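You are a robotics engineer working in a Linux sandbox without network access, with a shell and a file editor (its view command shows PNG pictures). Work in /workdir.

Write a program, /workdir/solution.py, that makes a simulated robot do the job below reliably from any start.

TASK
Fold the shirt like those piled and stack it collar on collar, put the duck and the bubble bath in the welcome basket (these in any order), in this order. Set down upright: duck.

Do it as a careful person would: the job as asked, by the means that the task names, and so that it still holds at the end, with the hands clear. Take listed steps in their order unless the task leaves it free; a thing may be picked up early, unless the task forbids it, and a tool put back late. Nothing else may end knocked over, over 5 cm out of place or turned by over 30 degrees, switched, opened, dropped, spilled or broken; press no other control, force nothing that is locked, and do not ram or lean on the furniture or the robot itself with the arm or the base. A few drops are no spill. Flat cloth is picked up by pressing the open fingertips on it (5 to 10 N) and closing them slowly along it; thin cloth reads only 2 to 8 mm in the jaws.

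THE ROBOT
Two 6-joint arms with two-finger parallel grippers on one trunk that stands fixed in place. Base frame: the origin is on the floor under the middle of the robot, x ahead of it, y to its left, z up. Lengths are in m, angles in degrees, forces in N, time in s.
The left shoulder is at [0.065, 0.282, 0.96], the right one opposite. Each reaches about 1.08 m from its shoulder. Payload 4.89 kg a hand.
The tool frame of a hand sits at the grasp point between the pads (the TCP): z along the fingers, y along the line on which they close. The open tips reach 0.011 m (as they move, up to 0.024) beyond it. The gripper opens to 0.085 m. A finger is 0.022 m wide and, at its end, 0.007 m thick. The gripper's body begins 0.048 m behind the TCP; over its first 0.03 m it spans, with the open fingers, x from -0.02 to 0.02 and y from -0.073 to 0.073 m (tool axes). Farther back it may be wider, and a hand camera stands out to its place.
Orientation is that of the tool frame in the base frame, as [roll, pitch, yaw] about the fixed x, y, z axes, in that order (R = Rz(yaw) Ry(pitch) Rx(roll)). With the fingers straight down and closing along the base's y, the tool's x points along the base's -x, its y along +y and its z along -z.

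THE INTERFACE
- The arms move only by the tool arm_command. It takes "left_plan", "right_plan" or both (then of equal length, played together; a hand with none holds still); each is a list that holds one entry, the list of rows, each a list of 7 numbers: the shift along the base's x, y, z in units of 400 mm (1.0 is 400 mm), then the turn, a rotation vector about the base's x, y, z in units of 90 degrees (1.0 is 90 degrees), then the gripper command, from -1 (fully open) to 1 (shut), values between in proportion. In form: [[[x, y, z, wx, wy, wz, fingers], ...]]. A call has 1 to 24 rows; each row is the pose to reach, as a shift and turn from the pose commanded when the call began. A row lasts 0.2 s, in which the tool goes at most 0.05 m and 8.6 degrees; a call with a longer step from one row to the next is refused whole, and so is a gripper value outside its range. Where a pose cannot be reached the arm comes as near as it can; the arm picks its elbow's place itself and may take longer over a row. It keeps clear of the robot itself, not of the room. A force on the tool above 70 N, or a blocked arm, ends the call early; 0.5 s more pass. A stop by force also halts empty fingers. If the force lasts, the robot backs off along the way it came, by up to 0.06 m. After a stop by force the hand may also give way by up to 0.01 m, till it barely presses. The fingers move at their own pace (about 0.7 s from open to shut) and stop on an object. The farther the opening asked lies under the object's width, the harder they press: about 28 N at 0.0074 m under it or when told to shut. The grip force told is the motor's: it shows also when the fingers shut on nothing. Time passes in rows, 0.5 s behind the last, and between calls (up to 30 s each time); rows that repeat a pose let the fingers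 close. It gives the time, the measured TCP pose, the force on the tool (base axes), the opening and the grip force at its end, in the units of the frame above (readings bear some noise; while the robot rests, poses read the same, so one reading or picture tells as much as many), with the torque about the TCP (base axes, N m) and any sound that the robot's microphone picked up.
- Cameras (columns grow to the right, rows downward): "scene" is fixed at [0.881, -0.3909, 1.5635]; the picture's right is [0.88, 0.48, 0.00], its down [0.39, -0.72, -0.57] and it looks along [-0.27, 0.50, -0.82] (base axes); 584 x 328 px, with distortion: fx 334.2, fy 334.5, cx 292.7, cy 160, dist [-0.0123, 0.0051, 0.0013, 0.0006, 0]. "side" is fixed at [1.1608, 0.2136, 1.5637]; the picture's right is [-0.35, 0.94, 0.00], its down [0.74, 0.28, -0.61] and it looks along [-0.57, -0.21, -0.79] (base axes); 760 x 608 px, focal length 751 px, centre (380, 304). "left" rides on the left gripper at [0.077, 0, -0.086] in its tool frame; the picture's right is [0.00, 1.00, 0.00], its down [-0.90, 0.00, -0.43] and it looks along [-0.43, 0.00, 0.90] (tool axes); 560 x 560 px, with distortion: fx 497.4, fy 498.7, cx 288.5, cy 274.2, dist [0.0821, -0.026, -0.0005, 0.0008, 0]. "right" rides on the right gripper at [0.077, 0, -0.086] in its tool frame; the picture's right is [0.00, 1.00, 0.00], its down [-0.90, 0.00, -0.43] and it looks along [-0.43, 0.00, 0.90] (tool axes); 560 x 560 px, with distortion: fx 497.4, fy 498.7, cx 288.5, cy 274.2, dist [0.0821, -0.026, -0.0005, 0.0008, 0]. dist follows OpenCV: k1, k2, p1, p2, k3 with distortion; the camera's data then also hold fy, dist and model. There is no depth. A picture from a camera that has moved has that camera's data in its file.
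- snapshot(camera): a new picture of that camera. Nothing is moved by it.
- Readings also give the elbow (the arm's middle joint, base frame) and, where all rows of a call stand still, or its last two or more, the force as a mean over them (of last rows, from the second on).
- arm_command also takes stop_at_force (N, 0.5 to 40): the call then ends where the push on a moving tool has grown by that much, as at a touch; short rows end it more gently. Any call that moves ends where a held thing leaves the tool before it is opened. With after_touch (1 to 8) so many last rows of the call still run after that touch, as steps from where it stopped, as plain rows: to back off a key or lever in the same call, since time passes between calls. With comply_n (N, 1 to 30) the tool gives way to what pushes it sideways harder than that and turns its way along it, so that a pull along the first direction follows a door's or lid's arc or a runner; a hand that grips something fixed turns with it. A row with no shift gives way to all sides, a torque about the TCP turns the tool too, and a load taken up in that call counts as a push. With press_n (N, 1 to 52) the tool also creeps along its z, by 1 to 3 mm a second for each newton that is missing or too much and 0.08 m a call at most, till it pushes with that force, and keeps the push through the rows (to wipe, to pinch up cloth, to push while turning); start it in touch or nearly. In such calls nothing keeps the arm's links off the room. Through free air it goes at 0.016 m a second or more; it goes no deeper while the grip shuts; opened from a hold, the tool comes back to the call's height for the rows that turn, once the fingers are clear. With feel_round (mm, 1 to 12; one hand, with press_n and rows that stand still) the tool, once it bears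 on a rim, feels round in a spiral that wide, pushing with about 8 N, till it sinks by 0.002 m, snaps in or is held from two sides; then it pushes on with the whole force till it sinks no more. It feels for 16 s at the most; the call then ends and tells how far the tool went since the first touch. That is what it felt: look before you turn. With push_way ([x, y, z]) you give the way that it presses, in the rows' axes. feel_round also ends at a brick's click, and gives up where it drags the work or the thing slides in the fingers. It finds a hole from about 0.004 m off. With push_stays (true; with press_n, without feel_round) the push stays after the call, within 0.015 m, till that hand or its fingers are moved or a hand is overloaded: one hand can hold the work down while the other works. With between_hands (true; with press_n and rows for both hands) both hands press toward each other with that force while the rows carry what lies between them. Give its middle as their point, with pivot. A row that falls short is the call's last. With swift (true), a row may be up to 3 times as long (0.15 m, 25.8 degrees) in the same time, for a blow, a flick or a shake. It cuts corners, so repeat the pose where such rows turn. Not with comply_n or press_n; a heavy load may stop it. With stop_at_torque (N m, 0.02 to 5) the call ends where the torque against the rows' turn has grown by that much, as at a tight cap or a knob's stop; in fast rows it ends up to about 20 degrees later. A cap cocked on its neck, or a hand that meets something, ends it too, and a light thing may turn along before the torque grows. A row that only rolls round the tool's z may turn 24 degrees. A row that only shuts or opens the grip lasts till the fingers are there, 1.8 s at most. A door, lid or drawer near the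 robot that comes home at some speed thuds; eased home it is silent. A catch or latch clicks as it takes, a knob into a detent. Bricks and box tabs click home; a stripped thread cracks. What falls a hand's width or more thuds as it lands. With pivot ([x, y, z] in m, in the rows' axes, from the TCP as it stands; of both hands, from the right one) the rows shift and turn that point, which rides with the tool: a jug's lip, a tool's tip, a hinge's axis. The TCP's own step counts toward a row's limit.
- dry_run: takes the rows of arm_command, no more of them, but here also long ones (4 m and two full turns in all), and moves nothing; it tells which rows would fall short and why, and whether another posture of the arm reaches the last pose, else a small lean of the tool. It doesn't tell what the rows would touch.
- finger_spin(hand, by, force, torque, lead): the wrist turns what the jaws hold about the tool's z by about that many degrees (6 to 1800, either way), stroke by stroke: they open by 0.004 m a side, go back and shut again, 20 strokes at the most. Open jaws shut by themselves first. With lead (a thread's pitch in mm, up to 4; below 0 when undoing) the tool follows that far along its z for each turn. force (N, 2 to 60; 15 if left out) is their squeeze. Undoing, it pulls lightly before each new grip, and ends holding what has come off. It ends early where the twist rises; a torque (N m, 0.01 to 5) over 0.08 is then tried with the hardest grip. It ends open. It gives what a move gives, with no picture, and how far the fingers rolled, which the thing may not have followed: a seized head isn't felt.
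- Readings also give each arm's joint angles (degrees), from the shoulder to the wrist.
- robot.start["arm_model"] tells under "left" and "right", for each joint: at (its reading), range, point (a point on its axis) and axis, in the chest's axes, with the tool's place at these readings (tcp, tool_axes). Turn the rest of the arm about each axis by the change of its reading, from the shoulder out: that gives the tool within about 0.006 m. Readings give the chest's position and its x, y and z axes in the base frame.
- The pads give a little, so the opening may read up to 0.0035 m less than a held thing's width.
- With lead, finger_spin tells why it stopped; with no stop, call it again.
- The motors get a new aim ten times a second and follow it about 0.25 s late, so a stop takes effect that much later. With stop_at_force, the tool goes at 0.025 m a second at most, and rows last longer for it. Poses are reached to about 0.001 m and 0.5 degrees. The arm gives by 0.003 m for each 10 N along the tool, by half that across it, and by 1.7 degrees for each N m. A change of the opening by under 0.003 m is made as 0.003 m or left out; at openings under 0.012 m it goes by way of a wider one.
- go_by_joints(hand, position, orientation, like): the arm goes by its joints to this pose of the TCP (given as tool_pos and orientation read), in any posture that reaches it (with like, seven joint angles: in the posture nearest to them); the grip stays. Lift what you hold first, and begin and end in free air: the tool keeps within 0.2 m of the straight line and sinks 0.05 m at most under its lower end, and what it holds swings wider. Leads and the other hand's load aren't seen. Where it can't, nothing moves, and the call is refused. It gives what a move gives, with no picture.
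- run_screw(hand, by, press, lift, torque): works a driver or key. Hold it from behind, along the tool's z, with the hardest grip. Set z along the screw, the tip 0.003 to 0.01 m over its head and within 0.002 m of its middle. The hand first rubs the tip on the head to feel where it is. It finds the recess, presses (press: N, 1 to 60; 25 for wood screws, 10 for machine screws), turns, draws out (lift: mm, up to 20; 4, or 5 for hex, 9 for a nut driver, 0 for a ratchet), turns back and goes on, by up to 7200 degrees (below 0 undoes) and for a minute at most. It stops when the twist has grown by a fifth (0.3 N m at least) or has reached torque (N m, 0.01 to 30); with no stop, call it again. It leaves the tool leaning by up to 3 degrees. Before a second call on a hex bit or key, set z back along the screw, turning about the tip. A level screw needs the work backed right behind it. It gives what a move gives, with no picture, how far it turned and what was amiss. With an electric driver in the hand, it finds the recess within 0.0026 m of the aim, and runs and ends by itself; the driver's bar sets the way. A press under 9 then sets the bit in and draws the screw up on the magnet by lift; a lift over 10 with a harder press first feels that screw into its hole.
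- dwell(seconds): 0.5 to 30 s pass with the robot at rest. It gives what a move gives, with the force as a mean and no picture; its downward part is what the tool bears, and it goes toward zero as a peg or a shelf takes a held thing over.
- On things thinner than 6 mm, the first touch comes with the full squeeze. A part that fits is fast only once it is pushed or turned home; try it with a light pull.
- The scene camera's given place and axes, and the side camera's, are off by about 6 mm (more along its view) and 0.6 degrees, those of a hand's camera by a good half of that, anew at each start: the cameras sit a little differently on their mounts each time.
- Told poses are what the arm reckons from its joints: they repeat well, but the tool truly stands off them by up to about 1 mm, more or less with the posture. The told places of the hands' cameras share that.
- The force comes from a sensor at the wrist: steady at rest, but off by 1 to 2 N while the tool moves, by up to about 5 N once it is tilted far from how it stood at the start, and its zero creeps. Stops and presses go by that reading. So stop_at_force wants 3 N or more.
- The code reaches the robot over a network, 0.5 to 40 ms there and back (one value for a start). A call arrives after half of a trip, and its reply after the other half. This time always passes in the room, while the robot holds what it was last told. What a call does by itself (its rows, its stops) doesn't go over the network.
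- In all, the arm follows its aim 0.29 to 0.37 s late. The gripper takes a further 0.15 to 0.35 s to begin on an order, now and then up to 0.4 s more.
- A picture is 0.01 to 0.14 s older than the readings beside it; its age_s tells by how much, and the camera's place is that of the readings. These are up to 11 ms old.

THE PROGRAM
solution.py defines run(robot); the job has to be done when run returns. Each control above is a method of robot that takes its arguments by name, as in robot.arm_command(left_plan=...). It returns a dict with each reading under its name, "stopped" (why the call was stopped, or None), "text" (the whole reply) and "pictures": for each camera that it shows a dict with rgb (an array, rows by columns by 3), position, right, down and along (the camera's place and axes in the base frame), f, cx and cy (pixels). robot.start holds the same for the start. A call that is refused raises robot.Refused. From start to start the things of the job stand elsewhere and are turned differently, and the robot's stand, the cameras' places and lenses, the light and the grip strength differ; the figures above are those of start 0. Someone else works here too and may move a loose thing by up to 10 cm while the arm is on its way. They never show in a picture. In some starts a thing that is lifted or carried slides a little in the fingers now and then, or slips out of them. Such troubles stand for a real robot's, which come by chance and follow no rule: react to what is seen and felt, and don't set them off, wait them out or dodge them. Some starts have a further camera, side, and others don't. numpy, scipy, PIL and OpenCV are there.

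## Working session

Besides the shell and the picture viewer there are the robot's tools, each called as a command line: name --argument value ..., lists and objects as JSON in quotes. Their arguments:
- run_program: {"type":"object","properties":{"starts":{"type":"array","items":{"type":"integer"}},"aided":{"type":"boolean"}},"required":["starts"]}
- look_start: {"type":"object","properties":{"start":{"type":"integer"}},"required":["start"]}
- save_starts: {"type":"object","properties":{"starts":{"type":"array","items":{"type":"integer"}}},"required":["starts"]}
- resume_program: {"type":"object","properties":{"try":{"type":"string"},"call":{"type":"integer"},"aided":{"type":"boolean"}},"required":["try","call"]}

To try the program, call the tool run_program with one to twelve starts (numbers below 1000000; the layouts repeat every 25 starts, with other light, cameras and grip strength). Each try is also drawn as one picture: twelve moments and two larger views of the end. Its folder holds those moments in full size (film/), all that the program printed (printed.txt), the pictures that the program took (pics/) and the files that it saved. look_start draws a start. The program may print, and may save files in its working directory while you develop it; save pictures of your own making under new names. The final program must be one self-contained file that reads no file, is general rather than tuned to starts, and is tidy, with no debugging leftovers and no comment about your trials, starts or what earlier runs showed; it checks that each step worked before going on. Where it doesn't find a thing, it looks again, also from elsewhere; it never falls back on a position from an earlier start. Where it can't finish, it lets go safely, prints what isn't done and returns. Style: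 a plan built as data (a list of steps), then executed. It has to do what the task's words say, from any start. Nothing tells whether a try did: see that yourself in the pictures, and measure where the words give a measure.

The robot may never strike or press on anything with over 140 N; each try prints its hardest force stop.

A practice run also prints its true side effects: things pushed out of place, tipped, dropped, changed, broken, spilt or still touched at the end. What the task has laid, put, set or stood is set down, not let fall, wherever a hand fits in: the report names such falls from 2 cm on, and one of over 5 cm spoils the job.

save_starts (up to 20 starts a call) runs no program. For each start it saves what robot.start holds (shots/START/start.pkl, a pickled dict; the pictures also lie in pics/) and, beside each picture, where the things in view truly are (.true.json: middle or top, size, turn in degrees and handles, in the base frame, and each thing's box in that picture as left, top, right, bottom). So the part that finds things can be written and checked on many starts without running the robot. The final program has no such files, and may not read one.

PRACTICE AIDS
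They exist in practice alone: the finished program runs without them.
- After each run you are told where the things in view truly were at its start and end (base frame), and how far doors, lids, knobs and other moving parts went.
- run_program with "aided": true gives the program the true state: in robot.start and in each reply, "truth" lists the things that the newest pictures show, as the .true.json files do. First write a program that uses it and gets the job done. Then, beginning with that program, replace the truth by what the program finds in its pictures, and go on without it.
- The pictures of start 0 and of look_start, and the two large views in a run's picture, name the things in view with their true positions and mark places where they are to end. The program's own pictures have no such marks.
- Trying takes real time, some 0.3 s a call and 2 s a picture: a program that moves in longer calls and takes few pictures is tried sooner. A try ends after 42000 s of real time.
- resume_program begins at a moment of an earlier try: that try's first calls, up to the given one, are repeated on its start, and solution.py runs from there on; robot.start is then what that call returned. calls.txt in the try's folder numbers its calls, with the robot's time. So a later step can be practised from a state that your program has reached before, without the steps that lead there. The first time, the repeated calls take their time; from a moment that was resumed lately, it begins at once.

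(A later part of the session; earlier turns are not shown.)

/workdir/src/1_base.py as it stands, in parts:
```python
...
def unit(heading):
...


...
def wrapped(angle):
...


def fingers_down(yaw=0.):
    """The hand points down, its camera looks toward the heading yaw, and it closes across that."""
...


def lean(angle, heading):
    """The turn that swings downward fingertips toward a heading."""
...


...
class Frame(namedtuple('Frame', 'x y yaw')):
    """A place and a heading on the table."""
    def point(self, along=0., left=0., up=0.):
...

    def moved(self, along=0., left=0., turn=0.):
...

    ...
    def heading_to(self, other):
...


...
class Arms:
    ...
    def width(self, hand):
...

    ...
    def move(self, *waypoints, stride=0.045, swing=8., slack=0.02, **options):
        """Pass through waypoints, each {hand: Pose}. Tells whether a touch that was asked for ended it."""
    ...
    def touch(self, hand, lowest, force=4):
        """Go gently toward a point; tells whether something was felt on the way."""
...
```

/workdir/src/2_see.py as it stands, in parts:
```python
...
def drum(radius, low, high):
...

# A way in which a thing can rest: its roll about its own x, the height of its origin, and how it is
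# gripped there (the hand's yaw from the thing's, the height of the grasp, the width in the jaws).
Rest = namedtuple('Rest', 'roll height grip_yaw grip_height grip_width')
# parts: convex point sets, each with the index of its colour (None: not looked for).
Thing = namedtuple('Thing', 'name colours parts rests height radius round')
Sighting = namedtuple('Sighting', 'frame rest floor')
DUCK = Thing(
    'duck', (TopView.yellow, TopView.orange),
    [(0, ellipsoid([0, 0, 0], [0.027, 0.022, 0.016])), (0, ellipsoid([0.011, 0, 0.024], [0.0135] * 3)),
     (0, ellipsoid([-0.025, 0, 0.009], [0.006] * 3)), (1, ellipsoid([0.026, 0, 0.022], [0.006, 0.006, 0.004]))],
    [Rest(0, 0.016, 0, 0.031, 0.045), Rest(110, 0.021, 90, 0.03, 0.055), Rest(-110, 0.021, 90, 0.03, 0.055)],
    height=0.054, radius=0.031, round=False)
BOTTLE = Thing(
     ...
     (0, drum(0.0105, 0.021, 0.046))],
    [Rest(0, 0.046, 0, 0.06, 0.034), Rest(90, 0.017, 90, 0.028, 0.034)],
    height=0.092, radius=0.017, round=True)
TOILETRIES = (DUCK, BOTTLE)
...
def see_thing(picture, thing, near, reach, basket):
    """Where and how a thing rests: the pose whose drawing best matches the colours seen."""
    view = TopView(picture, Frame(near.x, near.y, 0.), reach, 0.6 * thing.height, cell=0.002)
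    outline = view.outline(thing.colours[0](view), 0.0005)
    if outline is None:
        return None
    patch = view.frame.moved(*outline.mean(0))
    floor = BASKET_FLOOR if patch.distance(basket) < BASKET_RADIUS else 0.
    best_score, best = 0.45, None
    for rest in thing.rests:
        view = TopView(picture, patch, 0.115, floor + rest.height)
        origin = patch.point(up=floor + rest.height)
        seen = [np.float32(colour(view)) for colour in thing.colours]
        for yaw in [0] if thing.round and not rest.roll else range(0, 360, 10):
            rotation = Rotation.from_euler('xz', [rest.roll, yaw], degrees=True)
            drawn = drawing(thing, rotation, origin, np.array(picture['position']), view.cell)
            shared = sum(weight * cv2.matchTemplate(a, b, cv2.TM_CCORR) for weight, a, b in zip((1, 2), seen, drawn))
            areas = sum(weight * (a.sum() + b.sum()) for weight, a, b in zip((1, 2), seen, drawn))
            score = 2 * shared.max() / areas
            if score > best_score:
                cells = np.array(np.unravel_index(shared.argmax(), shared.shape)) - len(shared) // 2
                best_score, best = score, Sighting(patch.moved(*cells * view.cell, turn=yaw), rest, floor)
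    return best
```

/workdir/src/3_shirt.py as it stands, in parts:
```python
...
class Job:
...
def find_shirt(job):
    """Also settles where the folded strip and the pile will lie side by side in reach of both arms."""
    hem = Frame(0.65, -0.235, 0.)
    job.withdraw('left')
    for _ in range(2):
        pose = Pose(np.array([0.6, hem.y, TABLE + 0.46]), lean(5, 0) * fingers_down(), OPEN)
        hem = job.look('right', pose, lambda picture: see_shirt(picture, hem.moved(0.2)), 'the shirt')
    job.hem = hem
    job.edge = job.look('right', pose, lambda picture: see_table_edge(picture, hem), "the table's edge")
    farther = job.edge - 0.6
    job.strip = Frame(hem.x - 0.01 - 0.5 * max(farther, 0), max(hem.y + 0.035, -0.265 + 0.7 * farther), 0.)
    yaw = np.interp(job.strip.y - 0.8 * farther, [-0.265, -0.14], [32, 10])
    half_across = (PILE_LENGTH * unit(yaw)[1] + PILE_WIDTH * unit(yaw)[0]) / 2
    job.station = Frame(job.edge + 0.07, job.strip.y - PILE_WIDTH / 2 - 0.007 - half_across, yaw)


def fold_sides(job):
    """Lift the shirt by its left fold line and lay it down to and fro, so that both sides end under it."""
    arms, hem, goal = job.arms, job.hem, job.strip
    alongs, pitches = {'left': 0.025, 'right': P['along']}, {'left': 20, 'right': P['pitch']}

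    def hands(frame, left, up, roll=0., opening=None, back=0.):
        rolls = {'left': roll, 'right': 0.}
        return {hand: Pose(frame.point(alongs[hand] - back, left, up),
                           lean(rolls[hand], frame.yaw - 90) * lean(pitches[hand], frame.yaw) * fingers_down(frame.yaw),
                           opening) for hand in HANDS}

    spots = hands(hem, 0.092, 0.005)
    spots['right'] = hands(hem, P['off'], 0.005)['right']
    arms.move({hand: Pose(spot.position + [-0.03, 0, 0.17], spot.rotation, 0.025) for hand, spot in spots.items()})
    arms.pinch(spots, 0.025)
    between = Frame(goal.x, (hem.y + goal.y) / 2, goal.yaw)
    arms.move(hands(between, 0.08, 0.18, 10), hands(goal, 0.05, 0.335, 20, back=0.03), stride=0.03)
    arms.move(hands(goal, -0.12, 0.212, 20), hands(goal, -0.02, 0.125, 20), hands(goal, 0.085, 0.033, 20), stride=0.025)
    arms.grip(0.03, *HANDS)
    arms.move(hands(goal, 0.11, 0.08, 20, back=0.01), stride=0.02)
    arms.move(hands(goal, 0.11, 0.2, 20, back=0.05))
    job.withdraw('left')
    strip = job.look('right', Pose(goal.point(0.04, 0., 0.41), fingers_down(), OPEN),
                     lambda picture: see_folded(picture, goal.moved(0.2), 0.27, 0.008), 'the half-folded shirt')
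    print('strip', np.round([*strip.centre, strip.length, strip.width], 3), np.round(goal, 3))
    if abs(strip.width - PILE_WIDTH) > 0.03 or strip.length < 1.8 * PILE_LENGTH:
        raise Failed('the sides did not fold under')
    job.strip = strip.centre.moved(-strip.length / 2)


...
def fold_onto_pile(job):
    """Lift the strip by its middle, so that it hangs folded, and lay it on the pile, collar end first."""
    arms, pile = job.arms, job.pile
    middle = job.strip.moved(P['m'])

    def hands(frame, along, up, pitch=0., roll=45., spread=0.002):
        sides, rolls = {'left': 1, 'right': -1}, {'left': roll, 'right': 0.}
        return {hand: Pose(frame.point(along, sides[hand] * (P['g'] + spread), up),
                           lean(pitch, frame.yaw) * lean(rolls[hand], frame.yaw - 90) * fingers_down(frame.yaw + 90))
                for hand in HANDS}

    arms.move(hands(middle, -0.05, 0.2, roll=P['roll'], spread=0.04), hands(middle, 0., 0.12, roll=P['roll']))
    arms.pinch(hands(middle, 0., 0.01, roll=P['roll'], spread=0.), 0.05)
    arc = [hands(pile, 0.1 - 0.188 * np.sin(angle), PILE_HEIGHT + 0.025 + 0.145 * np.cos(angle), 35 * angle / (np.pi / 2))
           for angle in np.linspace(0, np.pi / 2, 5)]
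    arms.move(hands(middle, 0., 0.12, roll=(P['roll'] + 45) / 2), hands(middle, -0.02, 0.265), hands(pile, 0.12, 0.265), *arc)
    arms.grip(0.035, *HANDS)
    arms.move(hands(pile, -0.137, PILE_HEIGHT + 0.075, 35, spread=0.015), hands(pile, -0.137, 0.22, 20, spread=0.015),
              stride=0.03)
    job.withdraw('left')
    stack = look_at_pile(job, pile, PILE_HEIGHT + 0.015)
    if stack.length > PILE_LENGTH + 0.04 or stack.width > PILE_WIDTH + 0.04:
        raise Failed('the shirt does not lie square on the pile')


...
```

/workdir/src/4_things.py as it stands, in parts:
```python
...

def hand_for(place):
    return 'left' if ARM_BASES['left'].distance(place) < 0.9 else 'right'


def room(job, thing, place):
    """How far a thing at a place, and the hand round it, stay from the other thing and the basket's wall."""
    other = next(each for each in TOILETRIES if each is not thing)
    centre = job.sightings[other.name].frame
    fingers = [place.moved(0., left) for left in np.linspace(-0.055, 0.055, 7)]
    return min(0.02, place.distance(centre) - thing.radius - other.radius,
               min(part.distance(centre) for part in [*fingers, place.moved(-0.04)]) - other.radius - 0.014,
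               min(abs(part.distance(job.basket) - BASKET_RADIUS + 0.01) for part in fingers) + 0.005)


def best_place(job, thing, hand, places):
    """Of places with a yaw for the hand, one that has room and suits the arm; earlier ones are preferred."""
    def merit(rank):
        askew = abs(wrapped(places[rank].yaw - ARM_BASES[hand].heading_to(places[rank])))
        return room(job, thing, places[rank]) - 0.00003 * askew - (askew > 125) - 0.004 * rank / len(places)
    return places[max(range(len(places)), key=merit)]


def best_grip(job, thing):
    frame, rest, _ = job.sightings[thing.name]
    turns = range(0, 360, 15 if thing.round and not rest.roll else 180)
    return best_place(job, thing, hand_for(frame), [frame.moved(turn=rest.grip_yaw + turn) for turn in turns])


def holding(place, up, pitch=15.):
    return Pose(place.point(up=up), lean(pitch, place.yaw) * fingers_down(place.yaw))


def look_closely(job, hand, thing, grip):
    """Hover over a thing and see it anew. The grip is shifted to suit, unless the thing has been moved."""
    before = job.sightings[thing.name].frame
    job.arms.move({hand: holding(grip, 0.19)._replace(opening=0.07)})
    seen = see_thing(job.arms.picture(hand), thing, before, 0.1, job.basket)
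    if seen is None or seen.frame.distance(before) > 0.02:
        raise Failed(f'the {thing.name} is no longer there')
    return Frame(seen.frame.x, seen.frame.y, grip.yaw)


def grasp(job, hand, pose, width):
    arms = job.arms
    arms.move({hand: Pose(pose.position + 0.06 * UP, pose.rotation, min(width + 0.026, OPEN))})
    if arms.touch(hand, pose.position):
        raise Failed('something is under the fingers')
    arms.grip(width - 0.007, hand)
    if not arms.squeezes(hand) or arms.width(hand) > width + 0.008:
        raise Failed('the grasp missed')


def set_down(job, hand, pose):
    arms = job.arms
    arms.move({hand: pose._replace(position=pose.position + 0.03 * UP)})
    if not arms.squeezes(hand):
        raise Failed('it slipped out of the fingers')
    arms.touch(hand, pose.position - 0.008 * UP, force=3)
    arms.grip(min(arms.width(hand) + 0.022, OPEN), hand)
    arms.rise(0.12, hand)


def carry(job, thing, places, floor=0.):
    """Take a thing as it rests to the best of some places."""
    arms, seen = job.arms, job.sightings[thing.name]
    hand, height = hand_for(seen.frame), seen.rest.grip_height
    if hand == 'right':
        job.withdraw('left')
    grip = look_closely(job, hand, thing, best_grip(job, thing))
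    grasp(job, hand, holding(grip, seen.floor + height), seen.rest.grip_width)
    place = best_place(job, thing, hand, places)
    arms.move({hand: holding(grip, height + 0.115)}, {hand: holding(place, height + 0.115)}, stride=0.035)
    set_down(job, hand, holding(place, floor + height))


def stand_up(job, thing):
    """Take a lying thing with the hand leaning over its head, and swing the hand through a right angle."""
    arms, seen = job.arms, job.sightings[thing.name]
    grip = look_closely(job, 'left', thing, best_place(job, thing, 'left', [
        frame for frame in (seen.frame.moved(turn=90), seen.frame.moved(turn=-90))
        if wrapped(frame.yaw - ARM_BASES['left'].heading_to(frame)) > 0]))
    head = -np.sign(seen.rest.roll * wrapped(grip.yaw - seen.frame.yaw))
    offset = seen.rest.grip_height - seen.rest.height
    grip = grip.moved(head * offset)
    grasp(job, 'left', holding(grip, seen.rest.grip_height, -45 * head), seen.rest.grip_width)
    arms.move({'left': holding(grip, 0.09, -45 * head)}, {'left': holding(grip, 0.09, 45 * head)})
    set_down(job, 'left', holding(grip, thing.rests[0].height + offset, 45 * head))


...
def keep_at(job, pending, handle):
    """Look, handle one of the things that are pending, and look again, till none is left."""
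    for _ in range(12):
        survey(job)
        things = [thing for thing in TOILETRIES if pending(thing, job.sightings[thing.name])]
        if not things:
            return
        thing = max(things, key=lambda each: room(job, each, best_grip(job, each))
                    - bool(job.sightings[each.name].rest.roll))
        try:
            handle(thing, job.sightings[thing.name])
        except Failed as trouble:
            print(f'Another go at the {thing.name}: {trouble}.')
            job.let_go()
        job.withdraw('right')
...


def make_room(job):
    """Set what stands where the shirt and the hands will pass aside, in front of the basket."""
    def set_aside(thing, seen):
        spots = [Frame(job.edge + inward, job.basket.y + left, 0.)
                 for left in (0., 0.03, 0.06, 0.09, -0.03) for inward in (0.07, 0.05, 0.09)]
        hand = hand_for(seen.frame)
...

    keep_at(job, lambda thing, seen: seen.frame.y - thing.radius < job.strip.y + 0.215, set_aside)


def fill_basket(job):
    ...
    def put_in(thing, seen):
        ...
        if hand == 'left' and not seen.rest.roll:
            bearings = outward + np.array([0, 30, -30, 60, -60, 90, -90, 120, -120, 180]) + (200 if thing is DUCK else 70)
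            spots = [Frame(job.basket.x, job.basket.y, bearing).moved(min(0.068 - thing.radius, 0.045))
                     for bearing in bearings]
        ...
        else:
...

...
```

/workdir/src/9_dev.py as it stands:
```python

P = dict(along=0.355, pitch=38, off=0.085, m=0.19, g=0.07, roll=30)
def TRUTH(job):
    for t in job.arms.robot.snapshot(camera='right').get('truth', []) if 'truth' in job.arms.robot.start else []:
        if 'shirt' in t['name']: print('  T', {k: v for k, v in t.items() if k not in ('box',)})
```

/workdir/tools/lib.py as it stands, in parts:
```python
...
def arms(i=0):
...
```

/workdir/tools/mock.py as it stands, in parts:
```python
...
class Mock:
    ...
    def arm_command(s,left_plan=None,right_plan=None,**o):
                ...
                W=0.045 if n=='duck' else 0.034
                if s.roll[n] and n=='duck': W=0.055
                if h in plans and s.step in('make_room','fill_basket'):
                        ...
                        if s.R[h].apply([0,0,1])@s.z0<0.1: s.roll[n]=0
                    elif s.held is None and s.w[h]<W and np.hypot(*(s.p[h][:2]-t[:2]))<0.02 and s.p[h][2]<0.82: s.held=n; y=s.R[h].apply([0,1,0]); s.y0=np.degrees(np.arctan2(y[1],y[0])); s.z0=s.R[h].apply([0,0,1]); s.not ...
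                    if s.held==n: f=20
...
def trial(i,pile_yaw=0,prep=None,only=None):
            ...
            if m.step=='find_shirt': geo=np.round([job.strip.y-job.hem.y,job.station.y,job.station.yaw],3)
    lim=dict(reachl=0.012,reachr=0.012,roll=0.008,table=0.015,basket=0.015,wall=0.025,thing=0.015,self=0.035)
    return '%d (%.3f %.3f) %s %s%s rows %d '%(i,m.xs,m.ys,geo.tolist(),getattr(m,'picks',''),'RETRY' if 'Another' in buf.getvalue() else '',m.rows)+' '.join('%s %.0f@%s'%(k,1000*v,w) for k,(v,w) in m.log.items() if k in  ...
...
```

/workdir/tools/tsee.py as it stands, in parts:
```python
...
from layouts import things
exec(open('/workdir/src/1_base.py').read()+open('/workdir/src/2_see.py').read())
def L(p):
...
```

```bash
cd /workdir && python3 - <<'E'
p='src/2_see.py'; s=open(p).read()
s=s.replace("""# A way in which a thing can rest: its roll about its own x, the height of its origin, and how it is
# gripped there (the hand's yaw from the thing's, the height of the grasp, the width in the jaws).
Rest = namedtuple('Rest', 'roll height grip_yaw grip_height grip_width')
# parts: convex point sets, each with the index of its colour (None: not looked for).
Thing = namedtuple('Thing', 'name colours parts rests height radius round')""","""# A way in which a thing can rest: its roll about its own x, the height of its origin, the height
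# at which it is gripped, and the yaws of the hand from its own that suit, the best first.
Rest = namedtuple('Rest', 'roll height grip_height grip_turns')
# parts: convex point sets, each with the index of its colour (None: not looked for).
Thing = namedtuple('Thing', 'name colours parts rests length width height')""")
s=s.replace("""    [Rest(0, 0.016, 0, 0.031, 0.045), Rest(110, 0.021, 90, 0.03, 0.055), Rest(-110, 0.021, 90, 0.03, 0.055)],
    height=0.054, radius=0.031, round=False)""","""    [Rest(0, 0.016, 0.031, (0, 180, 15, -165, -15, 165, 90, -90)),
     Rest(110, 0.021, 0.03, (90, -90)), Rest(-110, 0.021, 0.03, (90, -90))],
    length=0.06, width=0.045, height=0.054)""")
s=s.replace("""    [Rest(0, 0.046, 0, 0.06, 0.034), Rest(90, 0.017, 90, 0.028, 0.034)],
    height=0.092, radius=0.017, round=True)""","""    [Rest(0, 0.046, 0.06, sorted(range(-120, 121, 15), key=abs)), Rest(90, 0.017, 0.028, (90, -90))],
    length=0.034, width=0.034, height=0.092)""")
s=s.replace("if thing.round and not rest.roll","if thing.length == thing.width and not rest.roll")
open(p,'w').write(s)

p='src/3_shirt.py'; s=open(p).read()
s=s.replace("""max(hem.y + 0.035, -0.265 + 0.7 * farther), 0.)
    yaw = np.interp(job.strip.y - 0.8 * farther, [-0.265, -0.14], [32, 10])""","""max(hem.y + 0.045, -0.23), 0.)
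    yaw = np.interp(job.strip.y - farther, [-0.28, -0.13], [32, 6])""")
s=s.replace("""    alongs, pitches = {'left': 0.025, 'right': P['along']}, {'left': 20, 'right': P['pitch']}
""","""    out_of_reach = max(ARM_BASES['right'].distance(hem.moved(P['along'], 0.09)) - 1.036, 0)
    alongs, pitches = {'left': 0.025, 'right': P['along'] - out_of_reach}, {'left': 20, 'right': P['pitch']}
""")
s=s.replace("""    arms.move({hand: Pose(spot.position + [-0.03, 0, 0.17], spot.rotation, 0.025) for hand, spot in spots.items()})
""","""    for hand in ('right', 'left'):
        arms.move({hand: Pose(spots[hand].position + [-0.01, 0, 0.17], spots[hand].rotation, 0.025)})
""")
s=s.replace("rolls = {'left': 1, 'right': -1}, {'left': roll, 'right': 0.}","rolls = {'left': 1, 'right': -1}, {'left': roll, 'right': P['rr'] * (roll - P['roll']) / 15}")
s=s.replace("""    arms.move(hands(pile, -0.137, PILE_HEIGHT + 0.075, 35, spread=0.015), hands(pile, -0.137, 0.22, 20, spread=0.015),
              stride=0.03)""","""    arms.move(hands(pile, -0.115, PILE_HEIGHT + 0.065, 30, spread=0.01), hands(pile, -0.11, 0.22, spread=0.01), stride=0.03)""")
s=s.replace("hands(middle, -0.05, 0.2, roll=P['roll'], spread=0.04), hands(middle, 0., 0.12, roll=P['roll'])","hands(middle, -0.06, 0.2, roll=P['roll'], spread=0.04), hands(middle, -0.01, 0.12, roll=P['roll'])")
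open(p,'w').write(s)

p='src/4_things.py'; s=open(p).read()
a=s.index("def hand_for"); b=s.index("def look_closely")
s=s[:a]+'''def hand_for(place):
    left, right = (ARM_BASES[hand].distance(place) for hand in HANDS)
    return 'right' if left > max(right, 0.87) else 'left'


def holding(place, up, pitch=15.):
    return Pose(place.point(up=up), lean(pitch, place.yaw) * fingers_down(place.yaw))


def width_in_jaws(thing, turn):
    return np.hypot(*unit(turn)[:2] * [thing.width, thing.length])


def hand_outline(opening):
    """Points round the fingers, the body and the camera, in the tool frame."""
    fingers = [[x, side * (opening / 2 + out), z] for x in (-0.013, 0.013) for side in (-1, 1)
               for out, z in ((0.007, 0.02), (0.015, -0.015), (0.024, -0.03), (0.03, -0.05))]
    return np.array([*fingers, *drum(0.0375, -0.078, -0.1), [0.066, 0, -0.1], [0.1, 0, -0.1]])


def room(job, thing, place, turn=0.):
    """How far a thing at a place, and the hand round it, stay from the other thing and from the basket's wall."""
    other = next(each for each in TOILETRIES if each is not thing)
    seen = job.sightings[other.name]
    radius, height = (other.height / 2, other.width) if seen.rest.roll else (other.length / 2, other.height)
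    pose = holding(place, job.sightings[thing.name].rest.grip_height)
    points = pose.position + pose.rotation.apply(hand_outline(width_in_jaws(thing, turn) + 0.02))

    def clearance(centre, inner, outer, top):
        distance = np.hypot(*(points - centre.point())[:, :2].T)
        aside, above = np.maximum(distance - outer, inner - distance), points[:, 2] - TABLE - top
        return np.maximum(aside, above).min()

    return min(0.02, place.distance(seen.frame) - thing.length / 2 - radius + 0.005,
               clearance(seen.frame, -1., radius, height),
               clearance(job.basket, BASKET_RADIUS - 0.02, BASKET_RADIUS, BASKET_RIM + 0.01))


def best_place(hand, places, rooms):
    """Of places with a yaw for the hand, one that has room and suits the arm; earlier ones are preferred."""
    askew = np.abs([wrapped(place.yaw - ARM_BASES[hand].heading_to(place)) for place in places])
    return places[np.argmax(rooms - np.linspace(0, 0.012, len(places)) - 0.00003 * askew - (askew > 105))]


def best_grip(job, thing):
    frame, rest, _ = job.sightings[thing.name]
    return best_place(hand_for(frame), [frame.moved(turn=turn) for turn in rest.grip_turns],
                      [room(job, thing, frame.moved(turn=turn), turn) for turn in rest.grip_turns])


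'''+s[b:]
s=s.replace("_replace(opening=0.07)})","_replace(opening=0.07)}, slack=0.06)")
s=s.replace("min(width + 0.026, OPEN)","width + 0.022")
s=s.replace("""    if arms.touch(hand, pose.position):
""","""    if arms.touch(hand, pose.position) and arms.aim[hand].position[2] > pose.position[2] + 0.008:
""")
s=s.replace("arms.width(hand) + 0.022","arms.width(hand) + 0.018")
s=s.replace("""seen.floor + height), seen.rest.grip_width)
    place = best_place(job, thing, hand, places)
    arms.move({hand: holding(grip, height + 0.115)}, {hand: holding(place, height + 0.115)}, stride=0.035)""","""seen.floor + height), width_in_jaws(thing, turn))
    place = best_place(hand, places, [room(job, thing, place, turn) for place in places])
    arms.move({hand: holding(grip, height + 0.115)}, {hand: holding(place, height + 0.115)}, stride=0.035, slack=0.06)""")
s=s.replace("""best_grip(job, thing))
    grasp(""","""best_grip(job, thing))
    turn = grip.yaw - seen.frame.yaw
    grasp(""")
s=s.replace("""    grip = look_closely(job, 'left', thing, best_place(job, thing, 'left', [
        frame for frame in (seen.frame.moved(turn=90), seen.frame.moved(turn=-90))
        if wrapped(frame.yaw - ARM_BASES['left'].heading_to(frame)) > 0]))
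    head = -np.sign(seen.rest.roll * wrapped(grip.yaw - seen.frame.yaw))
""","""    turn = 90 if abs(wrapped(seen.frame.yaw - ARM_BASES['left'].heading_to(seen.frame))) < 90 else -90
    grip = look_closely(job, 'left', thing, seen.frame.moved(turn=turn))
    head = -np.sign(seen.rest.roll * turn)
""")
s=s.replace("-45 * head), seen.rest.grip_width)","-45 * head), thing.length)")
s=s.replace("seen.frame.y - thing.radius < job.strip.y + 0.215","seen.frame.y - thing.length / 2 < job.strip.y + 0.215")
s=s.replace("moved(min(0.068 - thing.radius, 0.045))","moved(0.03 if thing is DUCK else 0.044)")
s=s.replace("(200 if thing is DUCK else 70)","(210 if thing is DUCK else 50)")
open(p,'w').write(s)
E
sed -i "s/roll=30)/roll=30, rr=5)/" src/9_dev.py; sed -i "s/if s.roll\[n\] and n=='duck': W=0.055/if n=='duck' and s.w[h]>0.05 and (s.held==n and s.along or s.held is None and abs(s.R[h].apply([0,1,0])@s.G['unit'](t.yaw))>0.8): W=0.06/; s/s.held=n; y=/s.held=n; s.along=W>0.05; y=/; s/+n\[0\]+h\[0\].upper()+' '/+n[0]+h[0].upper()+'*'*s.along+' '/; s/basket=0.015/basket=0.01/; s/thing=0.015/thing=0.01/" tools/mock.py;  OMP_NUM_THREADS=1 python3 tools/mock.py
```

```text
0 (0.845 -0.185) [0.045, -0.348, 8.86] dL dL bL  rows 518 
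1 (0.895 -0.335) [0.112, -0.456, 32.0] dL bL  rows 515 roll -3@fold_onto_pile:8 self 34@fold_sides:2
2 (0.895 -0.335) [0.112, -0.456, 32.0] bL bL dL*  rows 549 roll -3@fold_onto_pile:8 thing 5@fill_basket:24 self 34@fold_sides:2
3 (0.895 -0.235) [0.045, -0.418, 26.193] bL bL dL*  rows 532 roll 6@fold_onto_pile:8 thing 5@fill_basket:24
4 (0.845 -0.185) [0.045, -0.348, 8.86] bL bL dL*  rows 514 thing 5@fill_basket:24
5 (0.895 -0.235) [0.045, -0.418, 26.193] dL dL bL  rows 543 roll 6@fold_onto_pile:8
6 (0.895 -0.285) [0.061, -0.456, 32.0] dL bL  rows 500 roll -3@fold_onto_pile:8 self 35@fold_sides:3
7 (0.845 -0.135) [0.045, -0.293, 6.0] dL dL bL  rows 528 
8 (0.845 -0.235) [0.045, -0.409, 17.527] bL bL dL  rows 541 basket 8@fill_basket:24
9 (0.895 -0.235) [0.045, -0.418, 26.193] bR dL bL  rows 570 roll 6@fold_onto_pile:8
10 (0.845 -0.285) [0.061, -0.449, 23.333] dL bL  rows 486 roll 3@fold_onto_pile:8 self 35@fold_sides:3
11 (0.895 -0.285) [0.061, -0.456, 32.0] dL dL bL  rows 552 roll -3@fold_onto_pile:8 self 35@fold_sides:3
12 (0.845 -0.185) [0.045, -0.348, 8.86] dL* bL  rows 462 
13 (0.895 -0.335) [0.112, -0.456, 32.0] bL dL bL  rows 562 roll -3@fold_onto_pile:8 self 34@fold_sides:2
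14 (0.845 -0.185) [0.045, -0.348, 8.86] bL bL dL  rows 529 basket 8@fill_basket:24
15 (0.895 -0.185) [0.045, -0.359, 17.527] dL* bL  rows 475 reachr 8@fold_sides:5
16 (0.895 -0.135) [0.045, -0.298, 8.86] dL bL  rows 465 self 22@fold_sides:3 reachr 5@fold_sides:5
17 (0.895 -0.285) [0.061, -0.456, 32.0] bL dL bL  rows 565 roll -3@fold_onto_pile:8 self 35@fold_sides:3
18 (0.845 -0.185) [0.045, -0.348, 8.86] dL bL  rows 463 
19 (0.845 -0.185) [0.045, -0.348, 8.86] bL dL  rows 456 basket 8@fill_basket:24
20 (0.845 -0.335) [0.112, -0.449, 23.333] dL bL  rows 499 roll 3@fold_onto_pile:8 self 34@fold_sides:2
21 (0.895 -0.285) [0.061, -0.456, 32.0] dR dL bL  rows 586 roll -3@fold_onto_pile:8 self 35@fold_sides:3
22 (0.845 -0.285) [0.061, -0.449, 23.333] bR bL dL  rows 576 roll 3@fold_onto_pile:8 basket 9@fill_basket:24 self 35@fold_sides:3
23 (0.895 -0.285) [0.061, -0.456, 32.0] dL bL  rows 498 roll -3@fold_onto_pile:8 self 35@fold_sides:3
24 (0.895 -0.285) [0.061, -0.456, 32.0] bR bL dL  rows 590 roll -3@fold_onto_pile:8 basket 9@fill_basket:24 self 35@fold_sides:3
```

```bash
cd /workdir && python3 - <<'E'
p='src/3_shirt.py'; s=open(p).read()
s=s.replace("hands(pile, -0.11, 0.22, spread=0.01)","hands(pile, -0.11, 0.22, 25, spread=0.01)")
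open(p,'w').write(s)
p='src/4_things.py'; s=open(p).read()
s=s.replace("np.linspace(0, 0.012, len(places))","np.linspace(0, 0.02, len(places))")
s=s.replace("key=lambda each: room(job, each, best_grip(job, each))\n","key=lambda each: min(room(job, each, job.sightings[each.name].frame), 0.002)\n")
open(p,'w').write(s)
E
OMP_NUM_THREADS=1 python3 tools/mock.py | sed 's/self 3[0-9]@fold_sides:.//' ; cat src/*.py > solution.py
```

```text
0 (0.845 -0.185) [0.045, -0.348, 8.86] dL dL bL  rows 508 thing 9@fill_basket:10
1 (0.895 -0.335) [0.112, -0.456, 32.0] dL bL  rows 494 reachl 8@fill_basket:25 roll 7@fold_onto_pile:6 
2 (0.895 -0.335) [0.112, -0.456, 32.0] bL dL bL  rows 589 reachl 8@fill_basket:25 roll 7@fold_onto_pile:6 thing 1@fill_basket:7 
3 (0.895 -0.235) [0.045, -0.418, 26.193] bL bL dL  rows 540 basket 8@fill_basket:19
4 (0.845 -0.185) [0.045, -0.348, 8.86] bL dL bL  rows 531 basket 3@make_room:6
5 (0.895 -0.235) [0.045, -0.418, 26.193] dL dL bL  rows 533 
6 (0.895 -0.285) [0.061, -0.456, 32.0] dL bL  rows 483 roll 7@fold_onto_pile:6 
7 (0.845 -0.135) [0.045, -0.293, 6.0] dL dL bL  rows 518 
8 (0.845 -0.235) [0.045, -0.409, 17.527] bL dL bL  rows 547 
9 (0.895 -0.235) [0.045, -0.418, 26.193] bR dL bL  rows 565 
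10 (0.845 -0.285) [0.061, -0.449, 23.333] dL bL  rows 468 
11 (0.895 -0.285) [0.061, -0.456, 32.0] dL dL bL  rows 544 roll 7@fold_onto_pile:6 thing 0@make_room:9 
12 (0.845 -0.185) [0.045, -0.348, 8.86] bL dL  rows 450 
13 (0.895 -0.335) [0.112, -0.456, 32.0] bL dL bL  rows 554 reachl 8@fill_basket:25 roll 7@fold_onto_pile:6 
14 (0.845 -0.185) [0.045, -0.348, 8.86] bL dL bL  rows 539 thing 7@fill_basket:7
15 (0.895 -0.185) [0.045, -0.359, 17.527] dL* bL  rows 461 basket 6@fill_basket:11 reachr 8@fold_sides:5
16 (0.895 -0.135) [0.045, -0.298, 8.86] dL bL  rows 451 self 22@fold_sides:3 reachr 5@fold_sides:5
17 (0.895 -0.285) [0.061, -0.456, 32.0] bL dL bL  rows 569 roll 7@fold_onto_pile:6 
18 (0.845 -0.185) [0.045, -0.348, 8.86] dL bL  rows 447 
19 (0.845 -0.185) [0.045, -0.348, 8.86] dL bL  rows 453 thing 1@fill_basket:6
20 (0.845 -0.335) [0.112, -0.449, 23.333] dL bL  rows 478 thing 9@fill_basket:10 
21 (0.895 -0.285) [0.061, -0.456, 32.0] dR dL bL  rows 565 roll 7@fold_onto_pile:6 
22 (0.845 -0.285) [0.061, -0.449, 23.333] bR dL bL  rows 564 
23 (0.895 -0.285) [0.061, -0.456, 32.0] dL bL  rows 492 roll 7@fold_onto_pile:6 thing 9@fill_basket:10 
24 (0.895 -0.285) [0.061, -0.456, 32.0] bR dL bL  rows 573 roll 7@fold_onto_pile:6 thing 0@fill_basket:6 
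```

```bash
cd /workdir && python3 - <<'E'
p='src/4_things.py'; s=open(p).read()
a=s.index("def best_place"); b=s.index("def look_closely")
s=s[:a]+'''def best_place(hand, places, rooms):
    """Of places with a yaw for the hand, the one with the most room that suits the arm, and that room."""
    askew = np.abs([wrapped(place.yaw - ARM_BASES[hand].heading_to(place)) for place in places])
    best = np.argmax(rooms - np.linspace(0, 0.004, len(places)) - 0.00002 * askew - (askew > 105))
    return places[best], rooms[best]


def best_grip(job, thing):
    """A thing is gripped by its ends only where there is no room beside it."""
    frame, rest, _ = job.sightings[thing.name]
    rooms = [room(job, thing, frame.moved(turn=turn), turn) - 1.2 * (width_in_jaws(thing, turn) - thing.width)
             for turn in rest.grip_turns]
    return best_place(hand_for(frame), [frame.moved(turn=turn) for turn in rest.grip_turns], rooms)


'''+s[b:]
s=s.replace("look_closely(job, hand, thing, best_grip(job, thing))","look_closely(job, hand, thing, best_grip(job, thing)[0])")
s=s.replace("for place in places])\n    arms","for place in places])[0]\n    arms")
s=s.replace("""key=lambda each: min(room(job, each, job.sightings[each.name].frame), 0.002)
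                    - bool(job.sightings[each.name].rest.roll))""","""key=lambda each: min(best_grip(job, each)[1], 0.012) - bool(job.sightings[each.name].rest.roll))""")
s=s.replace("""        spots = [Frame(job.edge + inward, job.basket.y + left, 0.)
                 for left in (0., 0.03, 0.06, 0.09, -0.03) for inward in (0.07, 0.05, 0.09)]""","""        spots = [Frame(job.edge + inward, y, 0.)
                 for y in np.linspace(clear + 0.045, job.basket.y + 0.09, 7) for inward in (0.07, 0.05, 0.09)]""")
s=s.replace("""    def set_aside(thing, seen):""","""    clear = job.strip.y + 0.215

    def set_aside(thing, seen):""").replace("< job.strip.y + 0.215, set_aside","< clear, set_aside")
open(p,'w').write(s)
E
sed -i 's/self=0.035/self=0.03/; s/roll=0.008/roll=0.006/' tools/mock.py; OMP_NUM_THREADS=1 python3 tools/mock.py | sed 's/\[.*\]//' ; cat src/*.py > solution.py
```

```text
0 (0.845 -0.185)  dL dL bL  rows 512 
1 (0.895 -0.335)  dL bL  rows 506 
2 (0.895 -0.335)  bL bL dL  rows 564 basket 10@fill_basket:24
3 (0.895 -0.235)  bL dL bL  rows 539 
4 (0.845 -0.185)  bL bL dL  rows 528 basket 8@fill_basket:24
5 (0.895 -0.235)  dL dL bL  rows 536 
6 (0.895 -0.285)  dL bL  rows 492 
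7 (0.845 -0.135)  dL dL bL  rows 522 
8 (0.845 -0.235)  bL dL bL  rows 519 
9 (0.895 -0.235)  bR dL bL  rows 561 
10 (0.845 -0.285)  dL bL  rows 477 
11 (0.895 -0.285)  dL dL bL  rows 548 
12 (0.845 -0.185)  bL dL  rows 460 basket 8@fill_basket:24
13 (0.895 -0.335)  bL dL bL  rows 559 
14 (0.845 -0.185)  bL dL bL  rows 511 
15 (0.895 -0.185)  bL dL  rows 471 basket 2@fill_basket:19 reachr 8@fold_sides:5
16 (0.895 -0.135)  dL bL  rows 459 self 22@fold_sides:3 reachr 5@fold_sides:5
17 (0.895 -0.285)  bL dL bL  rows 543 
18 (0.845 -0.185)  dL bL  rows 456 
19 (0.845 -0.185)  dL bL  rows 462 
20 (0.845 -0.335)  dL bL  rows 490 
21 (0.895 -0.285)  dR dL bL  rows 572 
22 (0.845 -0.285)  bR dL bL  rows 555 
23 (0.895 -0.285)  dL bL  rows 493 
24 (0.895 -0.285)  bR dL bL  rows 569 
```

run_program --starts '[2,16,21,0]' --aided true

```text
start 2: the program ran to its end; ended at 122 s after 64 calls; force stops 0; side effects: shirt pile was pushed out of place; picture: runs/024_start2/film.png
truly, at the start (base frame, m): blue sleep shirt middle [0.895, -0.335, 0.742], its own corners (two of the hem, then the upper outer ends) [[0.685, -0.191, 0.742], [0.695, -0.492, 0.743], [1.004, -0.561, 0.743], [0.988, -0.101, 0.743]], the middle of its top edge [1.075, -0.329, 0.742], 100% lying open; duck middle [0.739, 0.105, 0.767], turned 159.0 degrees; welcome basket top [0.9, 0.065, 0.747], turned 0.0 degrees; bubble bath middle [0.756, -0.046, 0.786], turned 45.0 degrees
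truly, at the end (base frame, m): blue sleep shirt middle [0.849, -0.393, 0.766], its own corners (two of the hem, then the upper outer ends) [[0.796, -0.366, 0.741], [0.831, -0.458, 0.757], [0.825, -0.408, 0.751], [0.847, -0.405, 0.748]], the middle of its top edge [0.846, -0.399, 0.742], 18% lying open; duck middle [0.739, 0.105, 0.767], turned 159.0 degrees; welcome basket top [0.9, 0.065, 0.747], turned 0.0 degrees; bubble bath middle [0.693, 0.029, 0.786], turned 29.0 degrees; folded blue sleep shirt middle [0.714, -0.456, 0.77], turned -65.0 degrees
survey [([0.737, 0.104, 70.0], 0, 0.0), ([0.754, -0.044, 0.0], 0, 0.0)]
survey [([0.737, 0.104, 70.0], 0, 0.0), ([0.691, 0.03, 0.0], 0, 0.0)]
strip [ 0.855 -0.231  2.5    0.39   0.184] [ 0.654 -0.23   0.   ]
pile [  0.806  -0.69  -10.5     0.194   0.178]
  T {'name': 'blue sleep shirt', 'centre': [0.87, -0.226, 0.746], 'corners': [[1.039, -0.143, 0.754], [0.667, -0.148, 0.744], [0.673, -0.326, 0.743], [1.045, -0.298, 0.744]], 'top_z': 0.762, 'own_corners': [[0.665, -0.193, 0.742], [0.672, -0.27, 0.741], [0.952, -0.174, 0.741], [0.965, -0.254, 0.745]], 'lies_open': 0.56, 'neck': [1.048, -0.217, 0.742]}
  T {'name': 'folded blue sleep shirt', 'centre': [0.813, -0.687, 0.77], 'size': [0.18, 0.199, 0.02], 'yaw': -101.0, 'tilt': 0, 'foot_top_z': [0.76, 0.781]}
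  T {'name': 'folded blue sleep shirt', 'centre': [0.816, -0.695, 0.75], 'size': [0.18, 0.199, 0.02], 'yaw': -103.0, 'tilt': 0, 'foot_top_z': [0.737, 0.762]}
pile [ 0.713 -0.458 24.671  0.195  0.179]
  T {'name': 'blue sleep shirt', 'centre': [0.87, -0.226, 0.746], 'corners': [[1.039, -0.143, 0.754], [0.667, -0.148, 0.744], [0.673, -0.326, 0.743], [1.045, -0.298, 0.744]], 'top_z': 0.762, 'own_corners': [[0.665, -0.193, 0.742], [0.672, -0.27, 0.741], [0.952, -0.174, 0.741], [0.965, -0.254, 0.745]], 'lies_open': 0.56, 'neck': [1.048, -0.217, 0.742]}
  T {'name': 'folded blue sleep shirt', 'centre': [0.72, -0.455, 0.77], 'size': [0.18, 0.199, 0.02], 'yaw': -65.0, 'tilt': 0, 'foot_top_z': [0.76, 0.781]}
  T {'name': 'folded blue sleep shirt', 'centre': [0.729, -0.457, 0.75], 'size': [0.18, 0.199, 0.02], 'yaw': -69.0, 'tilt': 0, 'foot_top_z': [0.737, 0.762]}
Could not fold the shirt onto the pile, collar on collar: a hand fell 0.289 m short of its goal.
Not done: fold the shirt onto the pile, collar on collar; slide the stack back to its place; stand the duck and the bubble bath in the basket.

start 16: the program ran to its end; ended at 149 s after 78 calls; force stops 0; side effects: none; picture: runs/024_start16/film.png
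truly, at the start (base frame, m): blue sleep shirt middle [0.895, -0.135, 0.742], its own corners (two of the hem, then the upper outer ends) [[0.685, 0.009, 0.742], [0.695, -0.292, 0.743], [1.004, -0.361, 0.743], [0.988, 0.099, 0.743]], the middle of its top edge [1.075, -0.129, 0.742], 100% lying open; duck middle [0.749, 0.211, 0.767], turned -83.0 degrees; welcome basket top [0.9, 0.265, 0.747], turned 0.0 degrees; bubble bath middle [0.745, 0.371, 0.786], turned -9.0 degrees
truly, at the end (base frame, m): blue sleep shirt middle [0.822, -0.486, 0.792], its own corners (two of the hem, then the upper outer ends) [[0.866, -0.404, 0.789], [0.936, -0.489, 0.79], [0.87, -0.474, 0.786], [0.861, -0.472, 0.797]], the middle of its top edge [0.904, -0.434, 0.784], 30% lying open; duck middle [0.749, 0.211, 0.767], turned -83.0 degrees; welcome basket top [0.9, 0.265, 0.747], turned 0.0 degrees; bubble bath middle [0.745, 0.371, 0.786], turned -9.0 degrees
': -54.0, 'tilt': 0, 'foot_top_z': [0.76, 0.781]}
  T {'name': 'folded blue sleep shirt', 'centre': [0.831, -0.485, 0.75], 'size': [0.18, 0.199, 0.02], 'yaw': -57.0, 'tilt': 0, 'foot_top_z': [0.737, 0.762]}
pile [ 0.831 -0.483 37.     0.198  0.202]
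  T {'name': 'blue sleep shirt', 'centre': [0.823, -0.488, 0.792], 'corners': [[0.821, -0.361, 0.788], [0.709, -0.464, 0.805], [0.804, -0.609, 0.787], [0.95, -0.521, 0.774]], 'top_z': 0.817, 'own_corners': [[0.863, -0.404, 0.791], [0.935, -0.485, 0.79], [0.868, -0.471, 0.786], [0.862, -0.471, 0.799]], 'lies_open': 0.3, 'neck': [0.9, -0.43, 0.785]}
  T {'name': 'folded blue sleep shirt', 'centre': [0.824, -0.479, 0.77], 'size': [0.18, 0.199, 0.02], 'yaw': -54.0, 'tilt': 0, 'foot_top_z': [0.76, 0.781]}
  T {'name': 'folded blue sleep shirt', 'centre': [0.831, -0.485, 0.75], 'size': [0.18, 0.199, 0.02], 'yaw': -57.0, 'tilt': 0, 'foot_top_z': [0.737, 0.762]}
pile [ 0.832 -0.485 37.     0.197  0.202]
  T {'name': 'blue sleep shirt', 'centre': [0.824, -0.488, 0.792], 'corners': [[0.826, -0.363, 0.792], [0.71, -0.463, 0.805], [0.803, -0.609, 0.787], [0.95, -0.521, 0.774]], 'top_z': 0.818, 'own_corners': [[0.866, -0.405, 0.79], [0.936, -0.486, 0.79], [0.87, -0.474, 0.786], [0.863, -0.472, 0.798]], 'lies_open': 0.3, 'neck': [0.904, -0.433, 0.785]}
  T {'name': 'folded blue sleep shirt', 'centre': [0.824, -0.479, 0.77], 'size': [0.18, 0.199, 0.02], 'yaw': -54.0, 'tilt': 0, 'foot_top_z': [0.76, 0.781]}
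  T {'name': 'folded blue sleep shirt', 'centre': [0.831, -0.485, 0.75], 'size': [0.18, 0.199, 0.02], 'yaw': -57.0, 'tilt': 0, 'foot_top_z': [0.737, 0.762]}
pile [ 0.831 -0.484 35.5    0.197  0.203]
  T {'name': 'blue sleep shirt', 'centre': [0.822, -0.486, 0.792], 'corners': [[0.828, -0.361, 0.791], [0.709, -0.457, 0.804], [0.796, -0.605, 0.79], [0.949, -0.525, 0.777]], 'top_z': 0.817, 'own_corners': [[0.866, -0.404, 0.789], [0.936, -0.489, 0.79], [0.87, -0.474, 0.786], [0.861, -0.472, 0.797]], 'lies_open': 0.3, 'neck': [0.904, -0.434, 0.784]}
  T {'name': 'folded blue sleep shirt', 'centre': [0.823, -0.479, 0.77], 'size': [0.18, 0.199, 0.02], 'yaw': -55.0, 'tilt': 0, 'foot_top_z': [0.76, 0.781]}
  T {'name': 'folded blue sleep shirt', 'centre': [0.831, -0.485, 0.75], 'size': [0.18, 0.199, 0.02], 'yaw': -57.0, 'tilt': 0, 'foot_top_z': [0.737, 0.762]}
Could not slide the stack back to its place: the pile does not slide into place.
Not done: slide the stack back to its place; stand the duck and the bubble bath in the basket.

start 21: the program ran to its end; ended at 228 s after 132 calls; force stops 0; side effects: none; picture: runs/024_start21/film.png
truly, at the start (base frame, m): blue sleep shirt middle [0.895, -0.285, 0.742], its own corners (two of the hem, then the upper outer ends) [[0.685, -0.141, 0.742], [0.695, -0.442, 0.743], [1.004, -0.511, 0.743], [0.988, -0.051, 0.743]], the middle of its top edge [1.075, -0.279, 0.742], 100% lying open; duck middle [0.846, -0.077, 0.767], turned 127.0 degrees; welcome basket top [0.9, 0.115, 0.747], turned 0.0 degrees; bubble bath middle [0.748, 0.146, 0.786], turned 172.0 degrees; welcome basket middle [0.9, 0.115, 0.775], turned 0.0 degrees
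truly, at the end (base frame, m): blue sleep shirt middle [0.893, -0.634, 0.793], its own corners (two of the hem, then the upper outer ends) [[0.97, -0.54, 0.788], [0.986, -0.681, 0.789], [0.952, -0.642, 0.786], [0.93, -0.656, 0.793]], the middle of its top edge [0.995, -0.621, 0.782], 31% lying open; duck middle [0.914, 0.089, 0.774], turned 42.0 degrees; welcome basket top [0.9, 0.115, 0.747], turned 0.0 degrees; bubble bath middle [0.895, 0.151, 0.793], turned 110.0 degrees
size': [0.18, 0.199, 0.02], 'yaw': -59.0, 'tilt': 0, 'foot_top_z': [0.737, 0.762]}
pile [ 0.713 -0.454 37.     0.201  0.199]
  T {'name': 'blue sleep shirt', 'centre': [0.707, -0.463, 0.793], 'corners': [[0.702, -0.332, 0.781], [0.595, -0.445, 0.807], [0.689, -0.581, 0.805], [0.835, -0.478, 0.796]], 'top_z': 0.815, 'own_corners': [[0.732, -0.345, 0.79], [0.813, -0.461, 0.789], [0.763, -0.442, 0.786], [0.75, -0.463, 0.792]], 'lies_open': 0.31, 'neck': [0.787, -0.399, 0.782]}
  T {'name': 'folded blue sleep shirt', 'centre': [0.717, -0.456, 0.77], 'size': [0.18, 0.199, 0.02], 'yaw': -54.0, 'tilt': 0, 'foot_top_z': [0.76, 0.781]}
  T {'name': 'folded blue sleep shirt', 'centre': [0.74, -0.464, 0.75], 'size': [0.18, 0.199, 0.02], 'yaw': -58.0, 'tilt': 0, 'foot_top_z': [0.737, 0.762]}
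pile [ 0.898 -0.624 10.     0.203  0.201]
  T {'name': 'blue sleep shirt', 'centre': [0.889, -0.628, 0.793], 'corners': [[0.946, -0.509, 0.783], [0.797, -0.56, 0.793], [0.816, -0.722, 0.805], [0.999, -0.695, 0.8]], 'top_z': 0.818, 'own_corners': [[0.966, -0.535, 0.79], [0.983, -0.675, 0.789], [0.948, -0.636, 0.786], [0.926, -0.649, 0.792]], 'lies_open': 0.31, 'neck': [0.99, -0.611, 0.782]}
  T {'name': 'folded blue sleep shirt', 'centre': [0.901, -0.625, 0.77], 'size': [0.18, 0.199, 0.02], 'yaw': -82.0, 'tilt': 0, 'foot_top_z': [0.76, 0.781]}
  T {'name': 'folded blue sleep shirt', 'centre': [0.921, -0.638, 0.75], 'size': [0.18, 0.199, 0.02], 'yaw': -86.0, 'tilt': 0, 'foot_top_z': [0.737, 0.762]}
pile [ 0.902 -0.626  6.     0.207  0.205]
  T {'name': 'blue sleep shirt', 'centre': [0.893, -0.634, 0.793], 'corners': [[0.951, -0.514, 0.785], [0.802, -0.564, 0.795], [0.818, -0.726, 0.805], [1.001, -0.704, 0.8]], 'top_z': 0.819, 'own_corners': [[0.97, -0.54, 0.788], [0.986, -0.681, 0.789], [0.952, -0.642, 0.786], [0.93, -0.656, 0.793]], 'lies_open': 0.31, 'neck': [0.995, -0.621, 0.782]}
  T {'name': 'folded blue sleep shirt', 'centre': [0.905, -0.629, 0.77], 'size': [0.18, 0.199, 0.02], 'yaw': -82.0, 'tilt': 0, 'foot_top_z': [0.76, 0.781]}
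  T {'name': 'folded blue sleep shirt', 'centre': [0.925, -0.643, 0.75], 'size': [0.18, 0.199, 0.02], 'yaw': -86.0, 'tilt': 0, 'foot_top_z': [0.737, 0.762]}
survey [([0.717, 0.029, 30.0], 0, 0.0), ([0.745, 0.141, 0.0], 0, 0.0)]
survey [([0.906, 0.088, 310.0], 0, 0.007), ([0.745, 0.142, 0.0], 0, 0.0)]
survey [([0.906, 0.088, 310.0], 0, 0.007), ([0.886, 0.147, 0.0], 0, 0.007)]
The shirt is on its pile; the duck and the bubble bath stand in the basket.

start 0: the program ran to its end; ended at 241 s after 149 calls; force stops 0; side effects: none; picture: runs/024_start0/film.png
truly, at the start (base frame, m): blue sleep shirt middle [0.845, -0.185, 0.742], its own corners (two of the hem, then the upper outer ends) [[0.635, -0.041, 0.742], [0.645, -0.342, 0.743], [0.954, -0.411, 0.743], [0.938, 0.049, 0.743]], the middle of its top edge [1.025, -0.179, 0.742], 100% lying open; duck middle [0.782, 0.018, 0.767], turned -137.0 degrees; welcome basket top [0.85, 0.215, 0.747], turned 0.0 degrees; bubble bath middle [0.705, 0.211, 0.786], turned -12.0 degrees; welcome basket middle [0.85, 0.215, 0.775], turned 0.0 degrees
truly, at the end (base frame, m): blue sleep shirt middle [0.74, -0.506, 0.792], its own corners (two of the hem, then the upper outer ends) [[0.81, -0.459, 0.791], [0.829, -0.551, 0.789], [0.796, -0.535, 0.786], [0.783, -0.521, 0.792]], the middle of its top edge [0.842, -0.497, 0.782], 30% lying open; duck middle [0.831, 0.204, 0.774], turned -44.0 degrees; welcome basket top [0.85, 0.215, 0.747], turned 0.0 degrees; bubble bath middle [0.846, 0.262, 0.793], turned -82.0 degrees
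 'centre': [0.837, -0.145, 0.747], 'corners': [[1.003, -0.059, 0.747], [0.633, -0.062, 0.756], [0.639, -0.244, 0.745], [1.016, -0.215, 0.748]], 'top_z': 0.763, 'own_corners': [[0.631, -0.11, 0.742], [0.639, -0.188, 0.741], [0.916, -0.097, 0.741], [0.939, -0.161, 0.745]], 'lies_open': 0.57, 'neck': [1.013, -0.138, 0.742]}
  T {'name': 'folded blue sleep shirt', 'centre': [0.673, -0.357, 0.77], 'size': [0.18, 0.199, 0.02], 'yaw': -86.0, 'tilt': 0, 'foot_top_z': [0.76, 0.781]}
  T {'name': 'folded blue sleep shirt', 'centre': [0.68, -0.364, 0.75], 'size': [0.18, 0.199, 0.02], 'yaw': -89.0, 'tilt': 0, 'foot_top_z': [0.737, 0.762]}
pile [ 0.663 -0.363  5.11   0.196  0.188]
  T {'name': 'blue sleep shirt', 'centre': [0.656, -0.364, 0.794], 'corners': [[0.736, -0.262, 0.795], [0.568, -0.28, 0.799], [0.578, -0.457, 0.788], [0.758, -0.441, 0.795]], 'top_z': 0.814, 'own_corners': [[0.726, -0.318, 0.792], [0.744, -0.409, 0.788], [0.711, -0.393, 0.786], [0.699, -0.377, 0.792]], 'lies_open': 0.3, 'neck': [0.755, -0.355, 0.782]}
  T {'name': 'folded blue sleep shirt', 'centre': [0.678, -0.357, 0.77], 'size': [0.18, 0.199, 0.02], 'yaw': -86.0, 'tilt': 0, 'foot_top_z': [0.76, 0.781]}
  T {'name': 'folded blue sleep shirt', 'centre': [0.686, -0.364, 0.75], 'size': [0.18, 0.199, 0.02], 'yaw': -88.0, 'tilt': 0, 'foot_top_z': [0.737, 0.762]}
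pile [ 0.748 -0.507  6.5    0.202  0.191]
  T {'name': 'blue sleep shirt', 'centre': [0.74, -0.506, 0.792], 'corners': [[0.82, -0.404, 0.797], [0.652, -0.424, 0.803], [0.662, -0.598, 0.788], [0.843, -0.583, 0.797]], 'top_z': 0.814, 'own_corners': [[0.81, -0.459, 0.791], [0.829, -0.551, 0.789], [0.796, -0.535, 0.786], [0.783, -0.521, 0.792]], 'lies_open': 0.3, 'neck': [0.842, -0.497, 0.782]}
  T {'name': 'folded blue sleep shirt', 'centre': [0.762, -0.498, 0.77], 'size': [0.18, 0.199, 0.02], 'yaw': -85.0, 'tilt': 0, 'foot_top_z': [0.76, 0.781]}
  T {'name': 'folded blue sleep shirt', 'centre': [0.769, -0.504, 0.75], 'size': [0.18, 0.199, 0.02], 'yaw': -88.0, 'tilt': 0, 'foot_top_z': [0.737, 0.762]}
survey [([0.667, 0.118, 160.0], 0, 0.0), ([0.703, 0.218, 0.0], 0, 0.0)]
survey [([0.878, 0.198, 140.0], 110, 0.007), ([0.703, 0.218, 0.0], 0, 0.0)]
survey [([0.877, 0.199, 140.0], 110, 0.007), ([0.846, 0.27, 0.0], 0, 0.007)]
survey [([0.671, 0.07, 150.0], 0, 0.0), ([0.846, 0.269, 0.0], 0, 0.007)]
survey [([0.831, 0.213, 230.0], 0, 0.007), ([0.846, 0.27, 0.0], 0, 0.007)]
The shirt is on its pile; the duck and the bubble bath stand in the basket.
```

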